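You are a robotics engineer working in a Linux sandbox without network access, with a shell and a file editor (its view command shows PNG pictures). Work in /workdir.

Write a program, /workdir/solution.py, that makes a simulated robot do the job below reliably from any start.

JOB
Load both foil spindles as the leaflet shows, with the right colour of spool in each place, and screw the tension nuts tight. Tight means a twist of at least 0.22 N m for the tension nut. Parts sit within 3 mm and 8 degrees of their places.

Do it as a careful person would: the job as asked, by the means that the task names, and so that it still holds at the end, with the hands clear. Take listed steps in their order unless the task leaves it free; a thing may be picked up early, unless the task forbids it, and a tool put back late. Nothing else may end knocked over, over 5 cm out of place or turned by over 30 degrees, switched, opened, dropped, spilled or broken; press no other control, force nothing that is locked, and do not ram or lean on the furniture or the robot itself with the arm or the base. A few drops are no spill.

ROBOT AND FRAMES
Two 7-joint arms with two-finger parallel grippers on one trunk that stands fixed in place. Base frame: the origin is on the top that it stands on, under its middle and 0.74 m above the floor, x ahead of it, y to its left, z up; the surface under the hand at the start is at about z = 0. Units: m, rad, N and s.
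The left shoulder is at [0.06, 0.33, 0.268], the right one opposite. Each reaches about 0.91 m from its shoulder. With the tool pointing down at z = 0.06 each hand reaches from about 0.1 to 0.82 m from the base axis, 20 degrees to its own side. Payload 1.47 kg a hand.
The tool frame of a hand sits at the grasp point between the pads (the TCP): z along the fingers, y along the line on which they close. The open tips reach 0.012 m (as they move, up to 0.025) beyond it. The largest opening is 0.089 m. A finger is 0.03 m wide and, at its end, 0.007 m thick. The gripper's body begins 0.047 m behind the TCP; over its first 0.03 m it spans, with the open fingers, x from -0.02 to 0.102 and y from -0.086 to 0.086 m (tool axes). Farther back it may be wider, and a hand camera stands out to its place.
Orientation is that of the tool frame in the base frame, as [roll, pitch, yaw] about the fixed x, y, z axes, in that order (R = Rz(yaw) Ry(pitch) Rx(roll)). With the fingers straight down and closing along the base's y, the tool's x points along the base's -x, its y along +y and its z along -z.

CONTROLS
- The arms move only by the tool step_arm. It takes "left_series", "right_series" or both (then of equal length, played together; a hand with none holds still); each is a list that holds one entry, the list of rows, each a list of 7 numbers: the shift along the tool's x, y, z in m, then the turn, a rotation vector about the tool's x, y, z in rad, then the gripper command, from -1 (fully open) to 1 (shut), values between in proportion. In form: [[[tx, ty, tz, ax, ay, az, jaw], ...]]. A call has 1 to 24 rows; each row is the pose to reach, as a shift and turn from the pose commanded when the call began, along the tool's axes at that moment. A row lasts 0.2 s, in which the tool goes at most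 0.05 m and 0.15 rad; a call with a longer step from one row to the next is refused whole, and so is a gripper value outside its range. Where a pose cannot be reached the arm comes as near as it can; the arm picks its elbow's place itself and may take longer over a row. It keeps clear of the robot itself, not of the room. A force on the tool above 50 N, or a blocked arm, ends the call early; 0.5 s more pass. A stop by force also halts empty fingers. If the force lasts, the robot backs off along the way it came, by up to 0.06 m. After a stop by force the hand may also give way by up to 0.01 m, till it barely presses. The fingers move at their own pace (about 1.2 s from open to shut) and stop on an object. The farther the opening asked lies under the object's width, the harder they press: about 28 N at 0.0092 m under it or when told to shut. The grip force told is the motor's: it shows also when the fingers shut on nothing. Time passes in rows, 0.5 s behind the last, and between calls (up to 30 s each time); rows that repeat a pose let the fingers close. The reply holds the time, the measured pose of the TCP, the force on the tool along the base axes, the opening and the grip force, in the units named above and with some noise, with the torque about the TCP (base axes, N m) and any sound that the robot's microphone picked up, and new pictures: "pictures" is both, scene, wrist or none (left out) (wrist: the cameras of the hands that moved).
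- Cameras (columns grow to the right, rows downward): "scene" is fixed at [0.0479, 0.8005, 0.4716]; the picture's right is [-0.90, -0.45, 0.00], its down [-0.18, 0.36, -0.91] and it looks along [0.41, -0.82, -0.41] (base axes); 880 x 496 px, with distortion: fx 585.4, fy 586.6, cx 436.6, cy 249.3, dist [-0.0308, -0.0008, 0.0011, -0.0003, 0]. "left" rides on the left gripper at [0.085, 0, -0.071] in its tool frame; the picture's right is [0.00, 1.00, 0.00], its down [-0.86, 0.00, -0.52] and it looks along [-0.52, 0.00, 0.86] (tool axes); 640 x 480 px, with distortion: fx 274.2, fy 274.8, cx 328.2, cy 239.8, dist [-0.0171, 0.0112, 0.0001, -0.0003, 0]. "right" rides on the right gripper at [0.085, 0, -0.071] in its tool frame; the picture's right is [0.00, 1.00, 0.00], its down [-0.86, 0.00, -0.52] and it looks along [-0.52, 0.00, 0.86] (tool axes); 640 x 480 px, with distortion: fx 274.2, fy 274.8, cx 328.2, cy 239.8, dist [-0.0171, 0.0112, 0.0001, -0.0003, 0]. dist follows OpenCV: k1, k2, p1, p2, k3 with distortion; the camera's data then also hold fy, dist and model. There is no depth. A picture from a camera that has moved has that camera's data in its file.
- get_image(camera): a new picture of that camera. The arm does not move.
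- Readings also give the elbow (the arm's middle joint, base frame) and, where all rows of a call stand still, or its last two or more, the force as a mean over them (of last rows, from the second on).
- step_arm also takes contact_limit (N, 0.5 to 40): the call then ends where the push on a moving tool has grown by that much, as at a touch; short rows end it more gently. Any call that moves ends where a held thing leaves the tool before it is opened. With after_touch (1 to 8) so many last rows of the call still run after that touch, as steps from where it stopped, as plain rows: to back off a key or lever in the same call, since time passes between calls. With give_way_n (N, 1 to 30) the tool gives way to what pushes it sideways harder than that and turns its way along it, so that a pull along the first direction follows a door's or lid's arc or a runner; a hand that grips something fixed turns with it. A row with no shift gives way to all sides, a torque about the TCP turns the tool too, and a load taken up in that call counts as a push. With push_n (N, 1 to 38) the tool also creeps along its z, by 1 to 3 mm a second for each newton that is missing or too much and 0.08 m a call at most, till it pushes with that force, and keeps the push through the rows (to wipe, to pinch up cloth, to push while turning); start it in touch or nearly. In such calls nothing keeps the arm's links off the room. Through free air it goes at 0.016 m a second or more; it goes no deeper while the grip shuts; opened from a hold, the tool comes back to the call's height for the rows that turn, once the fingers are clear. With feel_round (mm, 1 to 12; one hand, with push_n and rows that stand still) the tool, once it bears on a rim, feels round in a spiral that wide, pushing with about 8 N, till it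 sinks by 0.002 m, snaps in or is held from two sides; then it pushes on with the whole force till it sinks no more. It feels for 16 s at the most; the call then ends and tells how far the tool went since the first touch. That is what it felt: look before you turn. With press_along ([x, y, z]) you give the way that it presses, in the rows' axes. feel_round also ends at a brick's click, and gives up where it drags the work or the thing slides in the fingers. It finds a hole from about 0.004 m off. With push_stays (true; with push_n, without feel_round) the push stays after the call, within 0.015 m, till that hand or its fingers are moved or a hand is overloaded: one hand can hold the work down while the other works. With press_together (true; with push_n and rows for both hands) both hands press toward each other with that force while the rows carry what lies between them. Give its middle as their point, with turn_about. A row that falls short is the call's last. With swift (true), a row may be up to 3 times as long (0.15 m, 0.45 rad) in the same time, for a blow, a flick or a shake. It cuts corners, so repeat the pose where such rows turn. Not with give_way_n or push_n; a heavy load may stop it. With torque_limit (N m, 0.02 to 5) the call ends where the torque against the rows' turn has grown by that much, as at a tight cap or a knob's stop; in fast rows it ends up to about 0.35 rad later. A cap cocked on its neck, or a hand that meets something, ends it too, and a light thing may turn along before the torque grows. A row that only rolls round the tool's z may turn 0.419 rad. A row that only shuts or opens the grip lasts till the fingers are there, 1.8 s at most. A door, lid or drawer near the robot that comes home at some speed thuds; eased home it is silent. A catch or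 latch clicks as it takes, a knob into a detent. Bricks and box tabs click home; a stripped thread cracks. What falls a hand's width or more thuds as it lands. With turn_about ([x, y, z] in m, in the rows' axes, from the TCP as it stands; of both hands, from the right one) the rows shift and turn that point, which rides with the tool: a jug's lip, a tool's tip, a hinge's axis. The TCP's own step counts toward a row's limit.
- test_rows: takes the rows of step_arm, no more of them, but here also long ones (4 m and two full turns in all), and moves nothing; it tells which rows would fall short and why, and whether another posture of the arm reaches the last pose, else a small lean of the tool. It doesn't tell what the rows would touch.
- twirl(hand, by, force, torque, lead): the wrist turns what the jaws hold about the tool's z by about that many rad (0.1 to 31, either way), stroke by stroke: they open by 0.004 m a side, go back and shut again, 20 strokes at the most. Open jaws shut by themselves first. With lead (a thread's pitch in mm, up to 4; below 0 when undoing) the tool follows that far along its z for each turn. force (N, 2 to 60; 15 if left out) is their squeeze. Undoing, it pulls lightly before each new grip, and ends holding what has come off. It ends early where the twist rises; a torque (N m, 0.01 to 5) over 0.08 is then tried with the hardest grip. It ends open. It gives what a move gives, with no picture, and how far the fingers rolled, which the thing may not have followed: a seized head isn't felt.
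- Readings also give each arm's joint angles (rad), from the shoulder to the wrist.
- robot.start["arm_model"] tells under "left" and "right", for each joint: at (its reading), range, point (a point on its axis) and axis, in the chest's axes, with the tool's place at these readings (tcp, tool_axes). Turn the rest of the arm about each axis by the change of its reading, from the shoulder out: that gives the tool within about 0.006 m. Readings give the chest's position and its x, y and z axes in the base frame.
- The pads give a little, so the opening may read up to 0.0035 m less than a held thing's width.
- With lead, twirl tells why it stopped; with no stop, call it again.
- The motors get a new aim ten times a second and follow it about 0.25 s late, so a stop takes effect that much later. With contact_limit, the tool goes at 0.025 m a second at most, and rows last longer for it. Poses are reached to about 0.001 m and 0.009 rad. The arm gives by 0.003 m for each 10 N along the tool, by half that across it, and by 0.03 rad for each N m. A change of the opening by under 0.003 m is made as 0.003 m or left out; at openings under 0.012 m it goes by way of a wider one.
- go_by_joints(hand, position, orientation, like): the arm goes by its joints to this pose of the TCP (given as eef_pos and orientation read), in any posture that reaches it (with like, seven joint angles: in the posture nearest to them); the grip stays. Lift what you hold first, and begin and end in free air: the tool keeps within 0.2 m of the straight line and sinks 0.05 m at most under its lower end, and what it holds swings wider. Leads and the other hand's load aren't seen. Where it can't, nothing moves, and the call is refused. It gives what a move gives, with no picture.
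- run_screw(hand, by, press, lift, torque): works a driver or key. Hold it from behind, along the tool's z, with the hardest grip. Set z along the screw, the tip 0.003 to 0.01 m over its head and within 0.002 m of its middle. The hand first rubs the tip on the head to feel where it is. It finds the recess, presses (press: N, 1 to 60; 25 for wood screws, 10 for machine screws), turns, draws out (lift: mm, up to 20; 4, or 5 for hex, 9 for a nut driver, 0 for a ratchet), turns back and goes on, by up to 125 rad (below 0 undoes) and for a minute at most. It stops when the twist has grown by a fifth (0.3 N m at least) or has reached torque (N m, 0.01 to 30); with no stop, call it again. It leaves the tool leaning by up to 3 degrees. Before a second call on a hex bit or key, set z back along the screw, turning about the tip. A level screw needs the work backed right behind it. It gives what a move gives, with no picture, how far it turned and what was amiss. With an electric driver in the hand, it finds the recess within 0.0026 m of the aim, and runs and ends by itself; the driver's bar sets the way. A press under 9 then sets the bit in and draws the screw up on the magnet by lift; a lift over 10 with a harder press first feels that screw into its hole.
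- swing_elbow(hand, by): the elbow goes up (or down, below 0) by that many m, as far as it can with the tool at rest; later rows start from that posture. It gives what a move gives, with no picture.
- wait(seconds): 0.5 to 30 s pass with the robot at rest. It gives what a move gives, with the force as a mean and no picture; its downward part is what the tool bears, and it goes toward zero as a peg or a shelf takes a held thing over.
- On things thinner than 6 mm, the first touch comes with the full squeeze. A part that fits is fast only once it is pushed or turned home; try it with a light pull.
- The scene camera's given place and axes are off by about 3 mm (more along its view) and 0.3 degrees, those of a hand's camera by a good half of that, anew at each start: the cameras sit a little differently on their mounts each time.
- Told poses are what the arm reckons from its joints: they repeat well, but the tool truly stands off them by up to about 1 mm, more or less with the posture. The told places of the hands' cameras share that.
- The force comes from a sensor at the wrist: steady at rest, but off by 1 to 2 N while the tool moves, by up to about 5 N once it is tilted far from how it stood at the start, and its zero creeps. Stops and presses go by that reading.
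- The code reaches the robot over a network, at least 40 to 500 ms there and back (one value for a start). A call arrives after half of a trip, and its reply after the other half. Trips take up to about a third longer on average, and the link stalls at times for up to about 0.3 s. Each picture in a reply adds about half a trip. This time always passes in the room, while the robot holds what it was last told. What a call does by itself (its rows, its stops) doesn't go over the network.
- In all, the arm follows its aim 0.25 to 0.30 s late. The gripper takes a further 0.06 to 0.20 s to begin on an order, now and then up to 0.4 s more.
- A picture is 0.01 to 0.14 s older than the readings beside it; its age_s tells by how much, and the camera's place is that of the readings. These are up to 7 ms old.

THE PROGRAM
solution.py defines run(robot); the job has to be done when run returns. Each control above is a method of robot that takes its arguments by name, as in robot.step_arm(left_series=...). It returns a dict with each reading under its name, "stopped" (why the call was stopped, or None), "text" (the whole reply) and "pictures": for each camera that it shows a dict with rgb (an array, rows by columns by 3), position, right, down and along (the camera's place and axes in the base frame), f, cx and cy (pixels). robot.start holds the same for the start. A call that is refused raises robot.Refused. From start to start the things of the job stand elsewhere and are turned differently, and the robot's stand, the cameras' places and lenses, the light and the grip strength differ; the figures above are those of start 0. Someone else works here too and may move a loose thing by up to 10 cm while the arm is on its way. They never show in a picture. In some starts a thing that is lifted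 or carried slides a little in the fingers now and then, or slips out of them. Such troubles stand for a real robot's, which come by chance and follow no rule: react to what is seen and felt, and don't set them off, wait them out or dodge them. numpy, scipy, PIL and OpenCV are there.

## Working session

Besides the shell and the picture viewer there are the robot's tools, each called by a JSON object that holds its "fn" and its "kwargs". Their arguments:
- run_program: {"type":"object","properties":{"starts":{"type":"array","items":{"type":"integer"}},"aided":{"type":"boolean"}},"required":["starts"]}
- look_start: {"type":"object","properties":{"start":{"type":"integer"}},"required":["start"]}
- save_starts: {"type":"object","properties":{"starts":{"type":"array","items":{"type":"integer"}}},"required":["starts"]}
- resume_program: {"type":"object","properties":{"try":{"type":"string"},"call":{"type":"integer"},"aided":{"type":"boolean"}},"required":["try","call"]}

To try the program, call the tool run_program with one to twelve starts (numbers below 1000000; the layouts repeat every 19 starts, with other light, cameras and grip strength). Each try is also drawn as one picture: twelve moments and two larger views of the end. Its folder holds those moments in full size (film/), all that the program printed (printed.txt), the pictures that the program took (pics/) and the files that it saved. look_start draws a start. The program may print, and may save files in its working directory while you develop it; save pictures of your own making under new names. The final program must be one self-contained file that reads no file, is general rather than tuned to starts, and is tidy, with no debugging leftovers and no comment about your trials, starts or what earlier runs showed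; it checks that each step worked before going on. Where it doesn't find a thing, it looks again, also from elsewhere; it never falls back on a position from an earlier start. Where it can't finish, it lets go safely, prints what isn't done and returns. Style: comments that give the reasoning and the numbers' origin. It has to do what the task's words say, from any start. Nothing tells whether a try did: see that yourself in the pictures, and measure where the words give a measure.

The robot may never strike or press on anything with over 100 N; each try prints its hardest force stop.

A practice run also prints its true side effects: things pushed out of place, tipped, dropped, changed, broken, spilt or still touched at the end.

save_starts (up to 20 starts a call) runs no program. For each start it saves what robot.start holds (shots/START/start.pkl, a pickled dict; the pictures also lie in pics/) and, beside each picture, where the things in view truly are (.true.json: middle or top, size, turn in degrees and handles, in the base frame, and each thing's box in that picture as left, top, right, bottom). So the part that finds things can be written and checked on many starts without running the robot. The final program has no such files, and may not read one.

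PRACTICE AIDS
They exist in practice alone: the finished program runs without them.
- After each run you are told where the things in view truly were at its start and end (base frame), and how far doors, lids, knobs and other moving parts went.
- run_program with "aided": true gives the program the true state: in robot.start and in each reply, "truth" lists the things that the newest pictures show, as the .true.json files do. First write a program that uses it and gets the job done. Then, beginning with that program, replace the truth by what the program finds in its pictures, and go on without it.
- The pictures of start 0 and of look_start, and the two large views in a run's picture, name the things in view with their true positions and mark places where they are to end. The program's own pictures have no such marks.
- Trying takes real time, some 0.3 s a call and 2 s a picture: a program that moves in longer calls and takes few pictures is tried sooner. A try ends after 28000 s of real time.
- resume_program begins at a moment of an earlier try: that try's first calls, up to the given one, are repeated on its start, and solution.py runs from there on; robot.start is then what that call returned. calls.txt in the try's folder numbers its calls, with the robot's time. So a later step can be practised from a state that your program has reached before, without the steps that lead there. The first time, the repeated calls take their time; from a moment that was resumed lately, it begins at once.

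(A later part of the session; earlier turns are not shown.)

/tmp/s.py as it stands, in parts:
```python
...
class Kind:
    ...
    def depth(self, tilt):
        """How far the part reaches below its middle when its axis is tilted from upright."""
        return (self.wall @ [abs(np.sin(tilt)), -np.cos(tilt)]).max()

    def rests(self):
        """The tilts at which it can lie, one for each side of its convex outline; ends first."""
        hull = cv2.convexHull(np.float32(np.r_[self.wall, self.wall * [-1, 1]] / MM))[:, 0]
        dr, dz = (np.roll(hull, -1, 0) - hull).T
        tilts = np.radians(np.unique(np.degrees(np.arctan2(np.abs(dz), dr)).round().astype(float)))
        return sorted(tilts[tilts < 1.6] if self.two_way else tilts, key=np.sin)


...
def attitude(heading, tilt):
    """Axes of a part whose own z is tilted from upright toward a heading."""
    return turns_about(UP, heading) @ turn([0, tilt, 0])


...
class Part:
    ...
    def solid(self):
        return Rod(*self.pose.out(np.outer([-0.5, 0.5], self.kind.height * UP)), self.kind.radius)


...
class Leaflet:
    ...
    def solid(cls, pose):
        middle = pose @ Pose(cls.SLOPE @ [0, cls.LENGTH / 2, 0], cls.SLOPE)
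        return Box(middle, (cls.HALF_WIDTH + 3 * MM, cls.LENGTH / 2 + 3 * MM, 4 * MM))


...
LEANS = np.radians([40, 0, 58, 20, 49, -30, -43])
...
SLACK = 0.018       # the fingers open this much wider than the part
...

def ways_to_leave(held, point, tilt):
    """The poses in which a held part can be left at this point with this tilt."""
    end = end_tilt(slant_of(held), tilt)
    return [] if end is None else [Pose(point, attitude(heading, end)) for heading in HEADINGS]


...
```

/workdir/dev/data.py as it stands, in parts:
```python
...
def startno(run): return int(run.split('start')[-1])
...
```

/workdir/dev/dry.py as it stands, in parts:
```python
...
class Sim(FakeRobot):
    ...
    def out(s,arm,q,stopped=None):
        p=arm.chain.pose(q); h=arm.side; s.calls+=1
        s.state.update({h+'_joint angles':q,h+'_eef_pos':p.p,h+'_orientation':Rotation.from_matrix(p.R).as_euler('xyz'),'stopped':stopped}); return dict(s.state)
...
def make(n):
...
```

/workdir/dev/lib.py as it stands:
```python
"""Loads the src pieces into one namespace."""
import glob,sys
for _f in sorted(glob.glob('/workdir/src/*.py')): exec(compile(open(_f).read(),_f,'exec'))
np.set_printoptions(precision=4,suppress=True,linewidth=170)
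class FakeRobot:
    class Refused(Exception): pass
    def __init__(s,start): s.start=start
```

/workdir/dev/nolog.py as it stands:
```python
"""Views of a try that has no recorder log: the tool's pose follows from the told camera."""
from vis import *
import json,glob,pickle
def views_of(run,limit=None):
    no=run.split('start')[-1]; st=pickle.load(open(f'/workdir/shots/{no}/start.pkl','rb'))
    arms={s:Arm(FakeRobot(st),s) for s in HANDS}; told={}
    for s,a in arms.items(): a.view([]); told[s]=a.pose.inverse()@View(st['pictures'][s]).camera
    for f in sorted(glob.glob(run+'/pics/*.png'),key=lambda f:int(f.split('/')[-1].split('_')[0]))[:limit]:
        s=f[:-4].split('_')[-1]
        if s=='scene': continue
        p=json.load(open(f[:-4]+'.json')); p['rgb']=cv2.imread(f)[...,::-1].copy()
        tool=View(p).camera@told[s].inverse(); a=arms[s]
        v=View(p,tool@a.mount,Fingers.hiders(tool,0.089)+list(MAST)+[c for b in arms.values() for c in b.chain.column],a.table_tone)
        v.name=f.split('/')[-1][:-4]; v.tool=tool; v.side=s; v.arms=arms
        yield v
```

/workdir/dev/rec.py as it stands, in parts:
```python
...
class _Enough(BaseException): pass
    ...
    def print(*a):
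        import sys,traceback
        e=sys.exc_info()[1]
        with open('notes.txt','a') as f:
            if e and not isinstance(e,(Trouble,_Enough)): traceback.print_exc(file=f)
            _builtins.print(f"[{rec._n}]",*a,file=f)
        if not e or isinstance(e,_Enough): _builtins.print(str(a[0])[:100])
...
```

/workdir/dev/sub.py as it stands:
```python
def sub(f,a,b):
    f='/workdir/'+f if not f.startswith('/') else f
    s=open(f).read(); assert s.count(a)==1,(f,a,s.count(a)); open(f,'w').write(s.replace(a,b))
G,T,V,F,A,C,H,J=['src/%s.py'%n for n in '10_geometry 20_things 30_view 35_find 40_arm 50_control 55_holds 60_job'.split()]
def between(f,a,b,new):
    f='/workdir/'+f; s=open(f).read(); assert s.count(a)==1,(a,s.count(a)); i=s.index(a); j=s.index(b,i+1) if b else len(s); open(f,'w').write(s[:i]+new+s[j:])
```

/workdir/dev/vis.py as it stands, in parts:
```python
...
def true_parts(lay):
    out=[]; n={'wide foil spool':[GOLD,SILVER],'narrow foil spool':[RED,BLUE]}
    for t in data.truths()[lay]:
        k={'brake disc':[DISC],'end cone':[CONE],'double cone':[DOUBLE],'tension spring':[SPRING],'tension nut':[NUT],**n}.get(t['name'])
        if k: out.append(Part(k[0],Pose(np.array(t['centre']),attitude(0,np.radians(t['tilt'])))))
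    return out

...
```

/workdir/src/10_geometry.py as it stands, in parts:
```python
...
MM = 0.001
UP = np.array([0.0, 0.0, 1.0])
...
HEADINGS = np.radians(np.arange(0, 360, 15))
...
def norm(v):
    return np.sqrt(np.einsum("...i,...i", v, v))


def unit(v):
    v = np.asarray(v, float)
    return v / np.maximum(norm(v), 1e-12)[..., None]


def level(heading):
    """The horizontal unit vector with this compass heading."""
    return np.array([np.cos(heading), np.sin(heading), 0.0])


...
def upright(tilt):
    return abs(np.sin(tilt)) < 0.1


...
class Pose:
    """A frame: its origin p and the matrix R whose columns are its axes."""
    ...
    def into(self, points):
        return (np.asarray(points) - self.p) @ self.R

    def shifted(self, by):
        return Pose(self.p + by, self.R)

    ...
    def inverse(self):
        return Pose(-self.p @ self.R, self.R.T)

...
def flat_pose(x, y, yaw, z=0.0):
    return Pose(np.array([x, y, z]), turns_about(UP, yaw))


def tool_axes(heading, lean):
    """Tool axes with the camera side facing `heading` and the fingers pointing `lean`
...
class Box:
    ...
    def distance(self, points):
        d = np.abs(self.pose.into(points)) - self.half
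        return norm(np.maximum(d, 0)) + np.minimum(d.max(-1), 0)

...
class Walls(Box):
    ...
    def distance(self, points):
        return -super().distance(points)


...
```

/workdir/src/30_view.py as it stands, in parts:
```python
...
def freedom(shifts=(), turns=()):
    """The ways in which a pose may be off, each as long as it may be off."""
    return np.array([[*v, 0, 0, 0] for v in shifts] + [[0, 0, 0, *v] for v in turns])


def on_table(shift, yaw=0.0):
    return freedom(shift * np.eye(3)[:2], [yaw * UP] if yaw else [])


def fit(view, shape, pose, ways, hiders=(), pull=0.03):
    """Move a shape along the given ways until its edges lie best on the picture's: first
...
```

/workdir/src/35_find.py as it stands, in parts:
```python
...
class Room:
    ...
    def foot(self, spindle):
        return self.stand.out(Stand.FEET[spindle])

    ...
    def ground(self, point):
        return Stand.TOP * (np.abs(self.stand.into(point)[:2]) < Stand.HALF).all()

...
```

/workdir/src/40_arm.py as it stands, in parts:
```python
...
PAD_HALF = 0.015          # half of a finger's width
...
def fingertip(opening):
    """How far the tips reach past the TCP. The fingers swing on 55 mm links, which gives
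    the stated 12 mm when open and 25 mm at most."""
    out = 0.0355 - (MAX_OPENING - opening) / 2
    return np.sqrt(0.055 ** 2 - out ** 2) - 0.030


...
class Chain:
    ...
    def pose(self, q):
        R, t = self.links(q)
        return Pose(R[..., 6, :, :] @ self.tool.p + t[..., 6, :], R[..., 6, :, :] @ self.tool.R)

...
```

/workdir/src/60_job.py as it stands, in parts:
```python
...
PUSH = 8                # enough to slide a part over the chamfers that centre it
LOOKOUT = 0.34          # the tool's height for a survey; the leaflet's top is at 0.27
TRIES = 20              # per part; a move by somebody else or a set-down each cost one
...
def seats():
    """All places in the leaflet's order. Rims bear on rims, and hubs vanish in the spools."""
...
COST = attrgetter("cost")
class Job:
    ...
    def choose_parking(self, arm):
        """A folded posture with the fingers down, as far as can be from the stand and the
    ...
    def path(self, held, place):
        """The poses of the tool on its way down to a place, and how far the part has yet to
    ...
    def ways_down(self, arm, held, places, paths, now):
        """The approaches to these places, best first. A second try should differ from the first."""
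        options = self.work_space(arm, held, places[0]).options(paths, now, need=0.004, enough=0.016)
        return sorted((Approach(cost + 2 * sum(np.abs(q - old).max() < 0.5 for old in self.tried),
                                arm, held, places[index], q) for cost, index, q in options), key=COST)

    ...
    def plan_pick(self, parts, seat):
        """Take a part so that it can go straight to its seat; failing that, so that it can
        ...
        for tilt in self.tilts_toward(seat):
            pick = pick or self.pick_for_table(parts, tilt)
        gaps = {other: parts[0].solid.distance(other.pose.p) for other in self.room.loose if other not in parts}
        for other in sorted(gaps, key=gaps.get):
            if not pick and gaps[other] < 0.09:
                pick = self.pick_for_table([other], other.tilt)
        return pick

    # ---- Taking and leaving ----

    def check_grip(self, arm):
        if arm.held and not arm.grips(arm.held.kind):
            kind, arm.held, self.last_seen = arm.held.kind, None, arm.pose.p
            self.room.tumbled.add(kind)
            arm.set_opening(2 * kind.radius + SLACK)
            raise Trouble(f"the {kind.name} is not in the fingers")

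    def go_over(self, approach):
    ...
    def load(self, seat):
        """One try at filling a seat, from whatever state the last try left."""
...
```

View /workdir/dev/a.png

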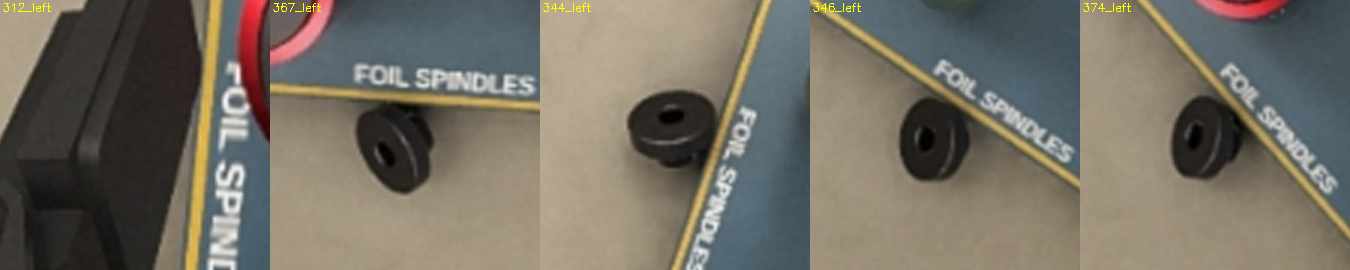

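```bash
cd /workdir/dev && python3 - <<'E'
from sub import *
sub(H,"def ways_to_leave(",'''def ways_to_pinch(part):
    """Rough holds that only serve to shift a part: the fingers close on it from any side at
    which it fits between them, with their corners 3 mm over the ground. An upright hand
    keeps 7 mm back from the middle, so as not to reach past even the smallest part."""
    kind = part.kind
    places = [flat_pose(*part.pose.p[:2], heading, part.pose.p[2]) for heading in HEADINGS]
    places = [place for place in places
              if np.abs(place.into(part.pose.out(kind.circles[:, :3]))[:, 1]).max() < kind.radius + SLACK / 4]
    for lean in LEANS[LEANS >= 0]:
        R = tool_axes(0, lean)
        tips = np.array([PAD_HALF * lean - 7 * MM, 0, PAD_HALF * np.sin(lean) + 3 * MM - kind.depth(part.tilt)])
        yield Part(kind, Pose(tips - fingertip(0.02) * R[:, 2], R).inverse()), places


def ways_to_leave(''')
sub(J,"""    # ---- Taking and leaving ----
""",'''    def plan_draw(self, part):
        """The best way to pinch a part, or None, and the shift that brings it into the open."""
        space = self.space(self.arms[0], None, work=part.pose.p)
        shifts = DRAW * np.array([level(heading) for heading in HEADINGS])
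        track = part.pose.p * [1, 1, 0.5] + np.linspace(shifts / 4, shifts, 4)
        gaps = np.min([solid.distance(track) for solid in (*space.solids, *space.trunk, *space.chain.column)], 0)
        shift, ways = shifts[gaps.sum(0).argmax()], []
        for (held, places), arm in product(ways_to_pinch(part), self.arms):
            paths = [(top, low, low.shifted(shift)) for (top, low), _ in (self.path(held, place) for place in places)]
            ways += self.ways_down(arm, held, places, paths, arm.joints)
        return min(ways, key=COST, default=None), shift

    # ---- Taking and leaving ----
''')
sub(J,"LOOKOUT = 0.34 ","DRAW = 0.07             # drawn this far from a wall, a part has room for the hand beside it\nLOOKOUT = 0.34 ")
E
cat > t91.py <<'E'
"""Monte Carlo: parts that roll until they meet something."""
from dry import *
from collections import Counter
C=Counter(); rng=np.random.default_rng(int(sys.argv[1])); t0=time.time()
while time.time()-t0<float(sys.argv[2]):
    n=int(rng.choice([k for k in range(20,39) if k!=28])); sim,job=make(n); room=job.room
    for a in job.arms: job.parking[a]=job.choose_parking(a); a.reply=sim.out(a,job.parking[a]); a.aim=a.pose
    S=list(seats()); k=rng.integers(16)
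    for s in S[:k+1]:
        p=next(p for p in room.loose if p.kind is s.kind); room.loose.remove(p)
        if s is not S[k]: room.stacks[s.spindle].append(Part(s.kind,Pose(room.foot(s.spindle)+s.height*UP,attitude(0,s.tilt))))
    seat=S[k]; kind=seat.kind; lying=[t for t in kind.rests() if not upright(t)]
    tilt=rng.choice(lying) if rng.random()<0.75 else rng.choice(kind.rests()[:1 if kind.two_way else 2])
    h=rng.uniform(0,2*np.pi); at=p.pose.p+rng.random()*(room.foot(seat.spindle)-p.pose.p); at[2]=kind.depth(tilt)
    sp=job.space(job.arms[0],None); solids=[*sp.solids,*sp.trunk,*sp.chain.column]
    gap=lambda at:np.array([s.distance(Pose(at,attitude(h,tilt)).out(kind.circles[:,:3])).min() for s in solids])
    if gap(at).min()<0: continue
    while gap(at).min()>0.001: at=at+max(gap(at).min()-0.0005,0.0005)*level(h+np.pi/2)
    if room.table.box.distance(at)>0: continue
    i=gap(at).argmin(); what=['wall','plate','leaflet'][i] if i<3 else 'part' if i<len(sp.solids) else 'robot'
    part=Part(kind,Pose(at,attitude(h,tilt))); room.loose.append(part); res=''
    for _ in range(3):
        if job.plan_pick([part],seat): res+='ok'; break
        a,shift=job.plan_draw(part)
        if not a: res+='stuck'; print(n,what,kind.name,round(np.degrees(tilt)),at.round(2),res,flush=True); break
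        res+='d'; part.pose=part.pose.shifted(shift)
    C[what,res]+=1
print(sorted(C.items()))
E
(timeout 570 python3 t91.py 1 480 > /tmp/e1 2>&1 & timeout 570 python3 t91.py 2 480 > /tmp/e2 2>&1; wait); cat /tmp/e1 /tmp/e2 | cut -c1-500 | head -60
```

```text
30 wall tension spring 90 [0.73 0.18 0.01] stuck
31 wall tension nut 180 [ 0.73 -0.44  0.01] stuck
33 plate tension spring 90 [0.32 0.05 0.01] stuck
34 wall tension spring 90 [ 0.07 -0.72  0.01] stuck
20 robot end cone 92 [0.06 0.24 0.02] stuck
32 robot tension spring 0 [0.06 0.02 0.01] stuck
29 robot silver spool 90 [-0.04 -0.26  0.02] stuck
35 wall tension spring 90 [0.52 0.55 0.01] stuck
22 plate end cone 92 [ 0.16 -0.22  0.02] stuck
23 wall end cone 132 [0.12 0.5  0.01] stuck
26 robot tension nut 92 [-0.    0.28  0.02] stuck
37 wall double cone 90 [ 0.72 -0.5   0.02] stuck
38 robot tension spring 90 [0.13 0.3  0.01] stuck
37 robot end cone 0 [0.03 0.07 0.01] stuck
22 plate tension nut 52 [ 0.14 -0.08  0.01] stuck
22 wall brake disc 90 [ 0.62 -0.27  0.02] stuck
20 leaflet tension spring 90 [0.36 0.36 0.01] stuck
35 plate tension spring 90 [ 0.52 -0.07  0.01] stuck
31 wall tension spring 90 [0.74 0.06 0.01] stuck
38 wall tension spring 90 [ 0.68 -0.43  0.01] stuck
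30 robot tension nut 0 [ 0.02 -0.07  0.01] stuck
35 wall tension spring 90 [ 0.56 -0.63  0.01] stuck
24 wall tension spring 90 [0.68 0.34 0.01] stuck
35 robot end cone 132 [-0.03  0.28  0.01] stuck
38 wall brake disc 90 [ 0.68 -0.42  0.02] stuck
29 robot end cone 180 [ 0.03 -0.07  0.01] stuck
33 robot tension nut 92 [0.06 0.03 0.02] stuck
23 wall end cone 132 [ 0.16 -0.67  0.01] stuck
38 wall end cone 92 [ 0.03 -0.66  0.02] stuck
21 wall tension nut 92 [ 0.21 -0.62  0.02] stuck
25 robot tension nut 92 [ 0.06 -0.25  0.02] stuck
35 wall tension spring 90 [0.31 0.55 0.01] stuck
23 robot end cone 92 [ 0.07 -0.    0.02] stuck
38 wall gold spool 0 [0.67 0.02 0.02] stuck
24 wall tension spring 90 [0.68 0.61 0.01] stuck
29 plate tension nut 92 [ 0.11 -0.2   0.02] stuck
27 robot tension spring 90 [ 0.14 -0.36  0.01] stuck
23 wall tension spring 90 [ 0.68 -0.32  0.01] stuck
29 robot tension nut 52 [-0.01 -0.28  0.01] stuck
30 leaflet tension nut 92 [0.51 0.23 0.02] stuck
23 wall brake disc 90 [0.09 0.5  0.02] stuck
22 wall tension spring 90 [ 0.63 -0.02  0.01] stuck
24 robot double cone 47 [0.   0.07 0.02] stuck
33 wall tension spring 90 [0.13 0.61 0.01] stuck
34 wall end cone 92 [0.51 0.47 0.02] stuck
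36 robot tension nut 180 [0.05 0.05 0.01] stuck
30 wall tension nut 92 [0.73 0.1  0.02] stuck
29 wall tension nut 52 [0.31 0.62 0.01] stuck
32 robot end cone 0 [0.05 0.05 0.01] stuck
[(('leaflet', 'dok'), 4), (('leaflet', 'ok'), 5), (('leaflet', 'stuck'), 2), (('part', 'ok'), 39), (('plate', 'dok'), 17), (('plate', 'ok'), 34), (('plate', 'stuck'), 5), (('robot', 'ddok'), 1), (('robot', 'dok'), 7), (('robot', 'ok'), 12), (('robot', 'stuck'), 17), (('wall', 'ddok'), 2), (('wall', 'dok'), 33), (('wall', 'ok'), 7), (('wall', 'stuck'), 25)]
31 wall gold spool 90 [ 0.72 -0.47  0.02] stuck
27 robot tension spring 90 [ 0.06 -0.03  0.01] stuck
21 robot tension spring 90 [0.11 0.26 0.01] stuck
29 robot tension nut 52 [-0.05 -0.05  0.01] stuck
25 wall end cone 180 [0.12 0.51 0.01] stuck
37 wall tension nut 52 [0.52 0.65 0.01] stuck
26 robot tension nut 92 [ 0.11 -0.27  0.02] stuck
36 wall end cone 92 [ 0.12 -0.67  0.02] stuck
27 robot tension nut 92 [0.14 0.34 0.02] stuck
27 wall brake disc 90 [ 0.72 -0.05  0.02] stuck
```

```bash
cd /workdir/dev && sed -n 24,60p vis.py | cut -c1-220; ls -d ../runs/0*/log.pkl | cut -d/ -f3 | cut -d_ -f1 | uniq -c | tr '\n' ' '
```

```text
def survey_views(run):
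    """Views of an old survey run with finger-calibrated mounts."""
    L=data.log(run); out=[]
    for side in HANDS:
        S=data.shots(run,(side,)); R=[s[3] if side+'_eef_pos' in s[3] else L[s[0]-1][2] for s in S]
        P=[data.pic(s) for s in S]; T=[toolpose(r,side) for r in R]; V=[View(p) for p in P]
        M=[fit(v,Fingers,t,freedom(0.005*t.R.T),pull=0.01).pose.inverse()@v.camera for v,t in zip(V,T)]
        M=[M[k] for k in (0,2,3)]
        mount=Pose(np.median([m.p for m in M],0),Rotation.from_matrix([m.R for m in M]).mean().as_matrix())
        for k,(p,t,r) in enumerate(zip(P,T,R)):
            v=View(p,t@mount,Fingers.hiders(t,0.089)+list(MAST),table_tone(run,side)); v.side=side; v.tool=t; v.reply=r; v.k=k; out.append(v)
    return out
def true_parts(lay):
    out=[]; n={'wide foil spool':[GOLD,SILVER],'narrow foil spool':[RED,BLUE]}
    for t in data.truths()[lay]:
        k={'brake disc':[DISC],'end cone':[CONE],'double cone':[DOUBLE],'tension spring':[SPRING],'tension nut':[NUT],**n}.get(t['name'])
        if k: out.append(Part(k[0],Pose(np.array(t['centre']),attitude(0,np.radians(t['tilt'])))))
    return out

import functools
@functools.cache
def table_tone(run,side):
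    st=dict(data.log(run)[0][2]); st['pictures']={side:{**st['pictures'][side],'rgb':cv2.imread(run+'/pics/000_%s.png'%side)[...,::-1]}}
    a=Arm(FakeRobot(st),side); a.view([]); return a.table_tone
      4 010      12 011      10 012       4 013       4 014       6 015       8 018      11 019       6 020       6 021       8 022       8 023       1 029 
```

{"fn": "save_starts", "kwargs": {"starts": [280818,738653,183799,509197,489083,721099,482209,213494,225221,632921,683832,352430,816683,479575,115901,83450,90390,348118,273898,586345]}}

```text
shots/280818: start.pkl, pics/000_scene.true.json, pics/000_right.true.json, pics/000_left.true.json
shots/738653: start.pkl, 
shots/183799: start.pkl, 
shots/509197: start.pkl, pics/000_scene.true.json, pics/000_right.true.json, pics/000_left.true.json
shots/489083: start.pkl, 
shots/721099: start.pkl, pics/000_scene.true.json, pics/000_right.true.json, pics/000_left.true.json
shots/482209: start.pkl, 
shots/213494: start.pkl, pics/000_scene.true.json, pics/000_right.true.json, pics/000_left.true.json
shots/225221: start.pkl, 
shots/632921: start.pkl, 
shots/683832: start.pkl, pics/000_scene.true.json, pics/000_right.true.json, pics/000_left.true.json
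shots/352430: start.pkl, 
shots/816683: start.pkl, pics/000_scene.true.json, pics/000_right.true.json, pics/000_left.true.json
shots/479575: start.pkl, 
shots/115901: start.pkl, pics/000_scene.true.json, pics/000_right.true.json, pics/000_left.true.json
shots/83450: start.pkl, pics/000_scene.true.json, pics/000_right.true.json, pics/000_left.true.json
shots/90390: start.pkl, pics/000_scene.true.json, pics/000_right.true.json, pics/000_left.true.json
shots/348118: start.pkl, 
shots/273898: start.pkl, 
shots/586345: start.pkl, pics/000_scene.true.json, pics/000_right.true.json, pics/000_left.true.json
```

{"fn": "save_starts", "kwargs": {"starts": [486341,210168,237725,598238,112146,397699,395746,731615,198952,698640]}}

```text
shots/486341: start.pkl, pics/000_scene.true.json, pics/000_right.true.json, pics/000_left.true.json
shots/210168: start.pkl, 
shots/237725: start.pkl, pics/000_scene.true.json, pics/000_right.true.json, pics/000_left.true.json
shots/598238: start.pkl, 
shots/112146: start.pkl, 
shots/397699: start.pkl, pics/000_scene.true.json, pics/000_right.true.json, pics/000_left.true.json
shots/395746: start.pkl, 
shots/731615: start.pkl, pics/000_scene.true.json, pics/000_right.true.json, pics/000_left.true.json
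shots/198952: start.pkl, pics/000_scene.true.json, pics/000_right.true.json, pics/000_left.true.json
shots/698640: start.pkl, pics/000_scene.true.json, pics/000_right.true.json, pics/000_left.true.json
```

```bash
cd /workdir/dev && cat > t92.py <<'E'
import os; os.environ['OMP_NUM_THREADS']='1'
from nolog import *
import sys,collections
runs=sorted(glob.glob('/workdir/runs/028_*')+glob.glob('/workdir/runs/03[01]_*'))[int(sys.argv[1])::2]
rows=[]
for run in runs:
    parts=true_parts(data.startno(run)%19); prev=None
    for v in views_of(run):
        if prev is not None and v.side==prev.side and v.tool.p[2]<0.07 and abs(prev.tool.p[2]-v.tool.p[2]-0.06)<0.004:
            c=v.tool.out([0,0,0.02]); p=min(parts,key=lambda p:norm((p.pose.p-c)[:2]))
            if norm((p.pose.p-c)[:2])<0.014 and upright(p.tilt):
                lean=round(np.degrees(np.arcsin(v.tool.R[2,0]))/10); fwd=-np.cross(v.tool.R[:,1],UP); r=[lean]
                for w in (prev,v):
                    steep=unit(w.camera.p-p.pose.p)[2]
                    for ways in (on_table(0.012),freedom(np.diag([0.012,0.012,0.003*(1-steep)+1e-5]))):
                        m=fit(w,p.kind,p.pose.shifted(0.002*fwd),ways); r+=[1000*(m.pose.p-p.pose.p)@fwd,m.score]
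                rows.append(r)
        prev=v
pickle.dump(rows,open(f'/tmp/r{sys.argv[1]}.pkl','wb'))
E
(python3 t92.py 0 > /tmp/e1 2>&1 & python3 t92.py 1 > /tmp/e2 2>&1; wait); tail -3 /tmp/e1 /tmp/e2 | cut -c1-200; python3 - <<'E'
import pickle,numpy as np
np.set_printoptions(precision=2,suppress=True,linewidth=200)
R=np.array(pickle.load(open('/tmp/r0.pkl','rb'))+pickle.load(open('/tmp/r1.pkl','rb'))); R=R[(R[:,2::2]>0.25).all(1)]
print('hover fixed, hover free, bottom fixed, bottom free')
for l in np.unique(R[:,0]):
    r=R[R[:,0]==l]; print(l,len(r),'mean',r[:,1::2].mean(0),'sd',r[:,1::2].std(0),'max',np.abs(r[:,1::2]).max(0))
E
```

```text
tail: option used in invalid context -- 3
Traceback (most recent call last):
  File "<stdin>", line 3, in <module>
FileNotFoundError: [Errno 2] No such file or directory: '/tmp/r0.pkl'
```

```bash
cd /workdir && ls && ls src && wc -l src/* && cat /tmp/e1 | tail -20; cat dev/t92.py
```

```text
build.sh
dev
pics
runs
shots
solution.py
src
start0
00_head.py
10_geometry.py
20_things.py
30_view.py
35_find.py
40_arm.py
50_control.py
55_holds.py
60_job.py
    10 src/00_head.py
   156 src/10_geometry.py
   200 src/20_things.py
   192 src/30_view.py
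   255 src/35_find.py
   323 src/40_arm.py
   125 src/50_control.py
    87 src/55_holds.py
   640 src/60_job.py
  1988 total
Traceback (most recent call last):
  File "/workdir/dev/t92.py", line 10, in <module>
    c=v.tool.out([0,0,0.02]); p=min(parts,key=lambda p:norm((p.pose.p-c)[:2]))
                                ~~~^^^^^^^^^^^^^^^^^^^^^^^^^^^^^^^^^^^^^^^^^^^
ValueError: min() iterable argument is empty
import os; os.environ['OMP_NUM_THREADS']='1'
from nolog import *
import sys,collections
runs=sorted(glob.glob('/workdir/runs/028_*')+glob.glob('/workdir/runs/03[01]_*'))[int(sys.argv[1])::2]
rows=[]
for run in runs:
    parts=true_parts(data.startno(run)%19); prev=None
    for v in views_of(run):
        if prev is not None and v.side==prev.side and v.tool.p[2]<0.07 and abs(prev.tool.p[2]-v.tool.p[2]-0.06)<0.004:
            c=v.tool.out([0,0,0.02]); p=min(parts,key=lambda p:norm((p.pose.p-c)[:2]))
            if norm((p.pose.p-c)[:2])<0.014 and upright(p.tilt):
                lean=round(np.degrees(np.arcsin(v.tool.R[2,0]))/10); fwd=-np.cross(v.tool.R[:,1],UP); r=[lean]
                for w in (prev,v):
                    steep=unit(w.camera.p-p.pose.p)[2]
                    for ways in (on_table(0.012),freedom(np.diag([0.012,0.012,0.003*(1-steep)+1e-5]))):
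                        m=fit(w,p.kind,p.pose.shifted(0.002*fwd),ways); r+=[1000*(m.pose.p-p.pose.p)@fwd,m.score]
                rows.append(r)
        prev=v
pickle.dump(rows,open(f'/tmp/r{sys.argv[1]}.pkl','wb'))
```

```bash
cd /workdir && cat src/60_job.py | sed -n 1,330p
```

```text
# --------------------------------------------------------------------------------------
# The job
# --------------------------------------------------------------------------------------

# The leaflet's steps: what goes on the left and the right spindle, seen from the stand's
# front, and its tilt. The lower end cones point their hubs up, the upper ones down.
LEAFLET = ((DISC, DISC, 0), (CONE, CONE, 0), (GOLD, BLUE, 0), (DOUBLE, DOUBLE, 0),
           (RED, SILVER, 0), (CONE, CONE, np.pi), (SPRING, SPRING, 0), (NUT, NUT, 0))

HOVER = 0.06            # from this high the camera shows a part clear of the fingers
OVER_TIP = 0.015        # a part that has slid in the fingers still clears the spindle
LONGEST_FALL = 0.025    # a part may slide down the last bit of its spindle by itself
TOUCH = 5               # newtons: well over the 2 N by which the force is off in a move
PUSH = 8                # enough to slide a part over the chamfers that centre it
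DRAW = 0.07             # drawn this far from a wall, a part has room for the hand beside it
LOOKOUT = 0.34          # the tool's height for a survey; the leaflet's top is at 0.27
TRIES = 20              # per part; a move by somebody else or a set-down each cost one

NUT_START = 0.171       # the height of a nut's middle when it is set on its stud
PITCH, NUT_TURNS = 0.00125, 6       # an M8 thread, and the turns from there to the spring
NUT_HOME = NUT_START - NUT_TURNS * PITCH
NUT_SLACK = 0.011       # between strokes the fingers open this much wider than the nut
LIGHT_GRIP = 0.0045     # shutting to this much under its width squeezes with about 12 N
# Torques in N m. The knurls make the reading peak about a quarter over the steady twist, so
# TIGHT proves the 0.22 asked for. A last stroke adds what the fingers can give, up to FIRM.
STIFF, TIGHT, FIRM = 0.15, 0.3, 0.5
# For turning, the hand is upright over the nut, with the fingertips just past its head.
NUT_HOLD = Part(NUT, Pose((fingertip(2 * NUT.radius) - 0.005) * UP, np.diag([1.0, -1, -1])))


@dataclass
class Seat:
    """The place of one part: its spindle, its tilt and the height of its middle."""
    kind: Kind
    spindle: int
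    tilt: float
    height: float

    def __str__(self):
        return f"{self.kind.name} on the {('left', 'right')[self.spindle]} spindle"


def seats():
    """All places in the leaflet's order. Rims bear on rims, and hubs vanish in the spools."""
    tops = [Stand.TOP, Stand.TOP]
    for *kinds, tilt in LEAFLET:
        for spindle, kind in enumerate(kinds):
            low, high = np.sort(kind.rim * np.cos(tilt))
            yield Seat(kind, spindle, tilt, NUT_START if kind is NUT else tops[spindle] - low)
            tops[spindle] += high - low


@dataclass
class Approach:
    """A way for an arm to come down to a place: `held` is the part in the tool frame,
    `place` its pose in the room, and `posture` the arm's at the top."""
    cost: float
    arm: Arm
    held: Part
    place: Pose
    posture: np.ndarray


COST = attrgetter("cost")


class Job:
    def __init__(self, robot):
        self.robot, self.room = robot, Room()
        self.arms = [Arm(robot, side) for side in HANDS]
        self.rng = np.random.default_rng(0)
        self.parking = {}       # each arm's posture out of the way
        self.tried = []         # the postures from which the present step has been tried
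        self.last_seen = None   # where the part for the present step was last

    # ---- Getting about ----

    def other(self, arm):
        return self.arms[arm is self.arms[0]]

    def waiting(self, arm):
        """Where an arm waits while the other moves. Until the room is known, it stays put."""
        return self.parking.get(arm, arm.joints)

    def space(self, arm, hand, work=None, other_at=None):
        """The room for an arm. The other arm is taken to be waiting unless told otherwise."""
        other = self.other(arm)
        centres, radii = other.chain.balls((self.waiting(other) if other_at is None else other_at)[None],
                                           hand_balls(MAX_OPENING)[::3])
        solids = [self.room.table.walls([each.chain.shoulder for each in self.arms]), *self.room.obstacles(work)]
        return Space(arm.chain, hand, solids, [*MAST, *other.chain.column], (centres[0], radii),
                     floor=0.08 if self.room.furnished else LOOKOUT)

    def travel_space(self, arm, other_at=None):
        hand = hand_balls(arm.width)
        if arm.held:
            hand = np.r_[hand, [[*arm.held.pose.p, np.hypot(arm.held.kind.radius, arm.held.kind.height / 2)]]]
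        return self.space(arm, hand, other_at=other_at)

    def travel(self, arm, goal):
        """Go to a posture on a free way. Where the robot refuses a leg or ends it in another
        posture, the rest is planned anew, in shorter legs."""
        longest = 2.5
        for _ in range(5):
            space = self.travel_space(arm, self.other(arm).joints)
            way = space.route(arm.joints, goal, self.rng)
            if way is None:
                raise Trouble(f"no free way for the {arm.side} arm")
            for q in [q for a, b in zip([arm.joints, *way], way) for q in space.legs(a, b, longest)]:
                before = arm.joints
                went = arm.go(q)
                self.check_grip(arm)
                if went and arm.reply["stopped"]:
                    why = arm.reply["stopped"]
                    arm.go(before)
                    raise Trouble(why)
                if not went or np.abs(arm.joints - q).max() > 0.5:
                    longest = max(0.6 * np.abs(q - before).max(), 0.2)
                    break
            else:
                return
        raise Trouble(f"the {arm.side} arm did not reach its posture")

    def park(self, arm):
        if np.abs(arm.joints - self.waiting(arm)).max() > 0.2:
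            self.travel(arm, self.waiting(arm))

    def reach_out(self, arm, posture):
        """Only one arm is out at a time, so neither can fence the other in."""
        self.park(self.other(arm))
        self.travel(arm, posture)

    def choose_parking(self, arm):
        """A folded posture with the fingers down, as far as can be from the stand and the
        other arm. It must crowd no wall, and should leave room for a hand over each spindle."""
        q = np.array([[q1, q2, 0, q4, 0, np.pi - q2 - q4, 0] for q1, q2, q4 in product(
            np.linspace(-1.6, 1.6, 17), (0, -0.3, -0.55, -0.8), np.linspace(1.3, 2.3, 5))])
        space = self.space(arm, hand_balls(MAX_OPENING), other_at=np.zeros(7))
        (centres, radii), tools = arm.chain.balls(q, space.hand), arm.chain.pose(q).p
        aside = np.min([Rod(foot, foot + 0.5 * UP, 0).distance(centres) - radii
                        for foot in self.room.stand.out(Stand.FEET)], (0, 2))
        away = norm(tools - self.room.stand.p) + norm(tools - self.other(arm).chain.shoulder)
        return q[np.argmax(100 * np.minimum(space.clearance(q), 0.02) + 20 * np.minimum(aside, 0.13)
                           + away - 2 * norm(tools - arm.chain.shoulder) - 9 * (tools[:, 2] < 0.25))]

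    # ---- Looking ----

    def hiders(self, arm):
        other = self.other(arm)
        return [*MAST, *arm.chain.column, *other.chain.column, *other.chain.hiders(self.waiting(other))]

    def look(self, arm):
        """A picture from the hand, which also tells how a held part sits in the fingers."""
        view, held = arm.view(self.hiders(arm)), arm.held
        if held:
            # Its depth and tilt are known best from where it stood, so the picture only
            # corrects what lies across the line of sight, unless it fits clearly better
            # with the part slid along the pads or turned between them.
            pose, (x, y, z) = arm.pose @ held.pose, arm.pose.R.T
            across = unit(np.cross(y, pose.p - view.camera.p))
            match = fit(view, held.kind, pose, freedom([0.002 * across, 0.0007 * y]))
            for slide, swing in ((0.004, 0.07), (0.012, 0.35)):
                slid = fit(view, held.kind, pose, freedom([slide * x, 0.0007 * y, slide * z], [swing * y]))
                match = slid if slid.score > match.score + 0.1 else match
            if match.score > PRESENT:
                held.pose = arm.pose.inverse() @ match.pose
            view.hiders.append(Part(held.kind, arm.pose @ held.pose).solid)
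        return view

    def survey_from(self, arm):
        view = self.look(arm)
        self.room.survey(view)
        self.room.watch(view)
        return view

    def lookouts(self, arm, places, worth):
        """Postures high over the table, each with the worth of what its camera would show."""
        space, shoulder = self.travel_space(arm), arm.chain.shoulder
        for _ in range(50):
            spot = shoulder + self.rng.uniform(0.2, 0.62) * level(self.rng.uniform(-np.pi, np.pi))
            tool = Pose(np.r_[spot[:2], LOOKOUT], tool_axes(self.rng.choice(HEADINGS), self.rng.uniform(0, 0.7)))
            q = arm.chain.postures(tool)
            if len(q):
                effort = arm.chain.awkwardness(q) + 0.4 * np.abs(q - arm.joints).max(1)
                q = q[effort.argmin()]
                if space.clearance(q[None])[0] > 0.012:
                    view = View(self.robot.start["pictures"][arm.side], tool @ arm.mount,
                                Fingers.hiders(tool, arm.width) + self.hiders(arm))
                    yield worth[self.shown(view, places)].sum() / (3 + effort.min()), arm, q

    def shown(self, view, places):
        return view.shows(places, self.room.leaflet()) & (norm(places - view.camera.p) < SIGHT - 0.04)

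    def search(self, done, near=None, views=()):
        """Look from ever new places until `done`. Each is chosen to show as much as it can of
        what has been seen least, above all near a given point."""
        views = list(views)
        for _ in range(12):
            if done(views):
                return
            places = self.room.table.places(0.03, beyond=0.03).reshape(-1, 3)
            worth = 0.25 ** sum((self.shown(view, places) for view in views), np.zeros(len(places)))
            if near is not None:
                worth *= np.exp(-norm((places - near)[:, :2]) / 0.2)
            choices = [choice for arm in self.arms for choice in self.lookouts(arm, places, worth)]
            for _, arm, q in sorted(choices, key=lambda choice: -choice[0])[:4]:
                if self.travel_space(arm).route(arm.joints, q, self.rng):
                    self.reach_out(arm, q)
                    views.append(self.survey_from(arm))
                    break

    def missing(self, kind):
        """Whether fewer parts of this kind are known than the leaflet calls for."""
        known = [part.kind for parts in (self.room.loose, *self.room.stacks) for part in parts]
        return known.count(kind) < [seat.kind for seat in seats()].count(kind)

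    def first_survey(self):
        """Find the table, the stand, the leaflet and all sixteen parts, then make room to work."""
        self.search(lambda views: len(views) >= 6 and not any(map(self.missing, KINDS)),
                    views=[self.survey_from(arm) for arm in self.arms])
        if not self.room.furnished:
            raise Trouble("the stand or the leaflet was not found")
        # The arm that has come nearer to the other's shoulder goes first, to leave it room.
        for arm in sorted(self.arms, key=lambda arm: norm(arm.pose.p - self.other(arm).chain.shoulder)):
            self.travel(arm, self.choose_parking(arm))
        self.parking = {arm: arm.joints for arm in self.arms}

    # ---- Planning ----

    def path(self, held, place):
        """The poses of the tool on its way down to a place, and how far the part has yet to
        go from the last. A spindle is first looked at past the part."""
        tool, kind = place @ held.pose.inverse(), held.kind
        lean, backward = tool.R[2, 0], np.cross(tool.R[:, 1], UP)
        if self.room.spindle_at(place.p) is None:
            # Leaning its farthest, the hand comes in at a slant and so reaches under things.
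            return (tool.shifted(HOVER * UP + 0.025 * (lean > 0.8) * backward), tool), 0.0
        top = tool.shifted(max(Stand.TIP + OVER_TIP + kind.height / 2 - place.p[2], 0.025) * UP)
        fall = max(lowest_on_spindle(held, place) - place.p[2], 0.0)
        # The more the hand leans, the farther ahead the part hides what lies under it.
        back = (kind.radius + 0.005 + 0.02 * lean) * backward
        return (top.shifted(back), top, tool.shifted(fall * UP)), fall

    def work_space(self, arm, held, place):
        return self.space(arm, hand_balls(2 * held.kind.radius + SLACK), work=place.p)

    def ways_down(self, arm, held, places, paths, now):
        """The approaches to these places, best first. A second try should differ from the first."""
        options = self.work_space(arm, held, places[0]).options(paths, now, need=0.004, enough=0.016)
        return sorted((Approach(cost + 2 * sum(np.abs(q - old).max() < 0.5 for old in self.tried),
                                arm, held, places[index], q) for cost, index, q in options), key=COST)

    def approach(self, arm, held, places, now, longest_fall=0.0):
        """The best way down to one of these places, or None."""
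        if not places:
            return None
        paths, falls = zip(*(self.path(held, place) for place in places))
        for best in self.ways_down(arm, held, places, paths, now) if falls[0] <= longest_fall else ():
            best.cost += 20 * falls[0]
            return best
        return None

    def approach_seat(self, arm, held, seat, now):
        point = self.room.foot(seat.spindle) + seat.height * UP
        return self.approach(arm, held, ways_to_leave(held, point, seat.tilt), now, LONGEST_FALL)

    def free_spots(self):
        """Places on the table that both arms reach well and with room around, best first."""
        spots = self.room.table.places(0.02, beyond=-0.08).reshape(-1, 3)
        trunk = [*MAST, *(arm.chain.column[0] for arm in self.arms)]
        to_things, to_trunk = (np.min([solid.distance(spots + z * UP) for solid in solids for z in (0, 0.1, 0.2)], 0)
                               for solids in (self.room.obstacles(), trunk))
        stretch = np.max([norm(spots - arm.chain.shoulder * [1, 1, 0]) for arm in self.arms], 0)
        merit = 3 * np.minimum(to_things, 0.08) + np.minimum(to_trunk, 0.2) - np.maximum(stretch, 0.5)
        for _ in range(10):
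            spot = spots[merit.argmax()]
            merit[norm(spots - spot) < 0.07] = -9
            yield spot

    def approach_table(self, arm, held, tilt, now, seat=None):
        """The best way to set a part down, or None. Given its seat, the way on counts too."""
        best = None
        for spot in self.free_spots():
            found = self.approach(arm, held, ways_to_leave(held, spot + held.kind.depth(tilt) * UP, tilt), now)
            if found and seat and (not best or found.cost < best.cost):
                onward = self.pick_for_seat([Part(held.kind, found.place)], seat)
                found.cost += onward.cost / 2 if onward else 9
            best = min(filter(None, (best, found)), key=COST, default=None)
            if best and best.cost < 2.5:
                break
        return best

    @staticmethod
    def tilts_toward(seat):
        return sorted(seat.kind.rests(), key=lambda tilt: abs(tilt - seat.tilt))

    def best_pick(self, parts, tilt, onward):
        """The best way to take one of the parts such that `onward` finds a way to leave it."""
        best = None
        for part in parts:
            for held, places in ways_to_take(part, tilt):
                for arm in self.arms:
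                    pick = self.approach(arm, held, places, arm.joints)
                    put = pick and (not best or pick.cost < best.cost) and onward(arm, held, pick.posture)
                    if put and (not best or pick.cost + put.cost < best.cost):
                        best, pick.cost = pick, pick.cost + put.cost
                if best and best.cost < 1.5:    # easy postures with full clearance
                    return best
        return best

    def pick_for_seat(self, parts, seat):
        return self.best_pick(parts, seat.tilt, lambda arm, held, q: self.approach_seat(arm, held, seat, q))

    def pick_for_table(self, parts, tilt):
        return self.best_pick(parts, tilt, lambda arm, held, q: self.approach_table(arm, held, tilt, q))

    def plan_pick(self, parts, seat):
        """Take a part so that it can go straight to its seat; failing that, so that it can
        be set down where the other arm reaches it, or turned nearer to the right way up.
        A part that has rolled against another is freed by taking that one away first."""
        pick = self.pick_for_seat(parts, seat)
        for tilt in self.tilts_toward(seat):
            pick = pick or self.pick_for_table(parts, tilt)
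        gaps = {other: parts[0].solid.distance(other.pose.p) for other in self.room.loose if other not in parts}
        for other in sorted(gaps, key=gaps.get):
            if not pick and gaps[other] < 0.09:
                pick = self.pick_for_table([other], other.tilt)
        return pick

    def plan_draw(self, part):
```

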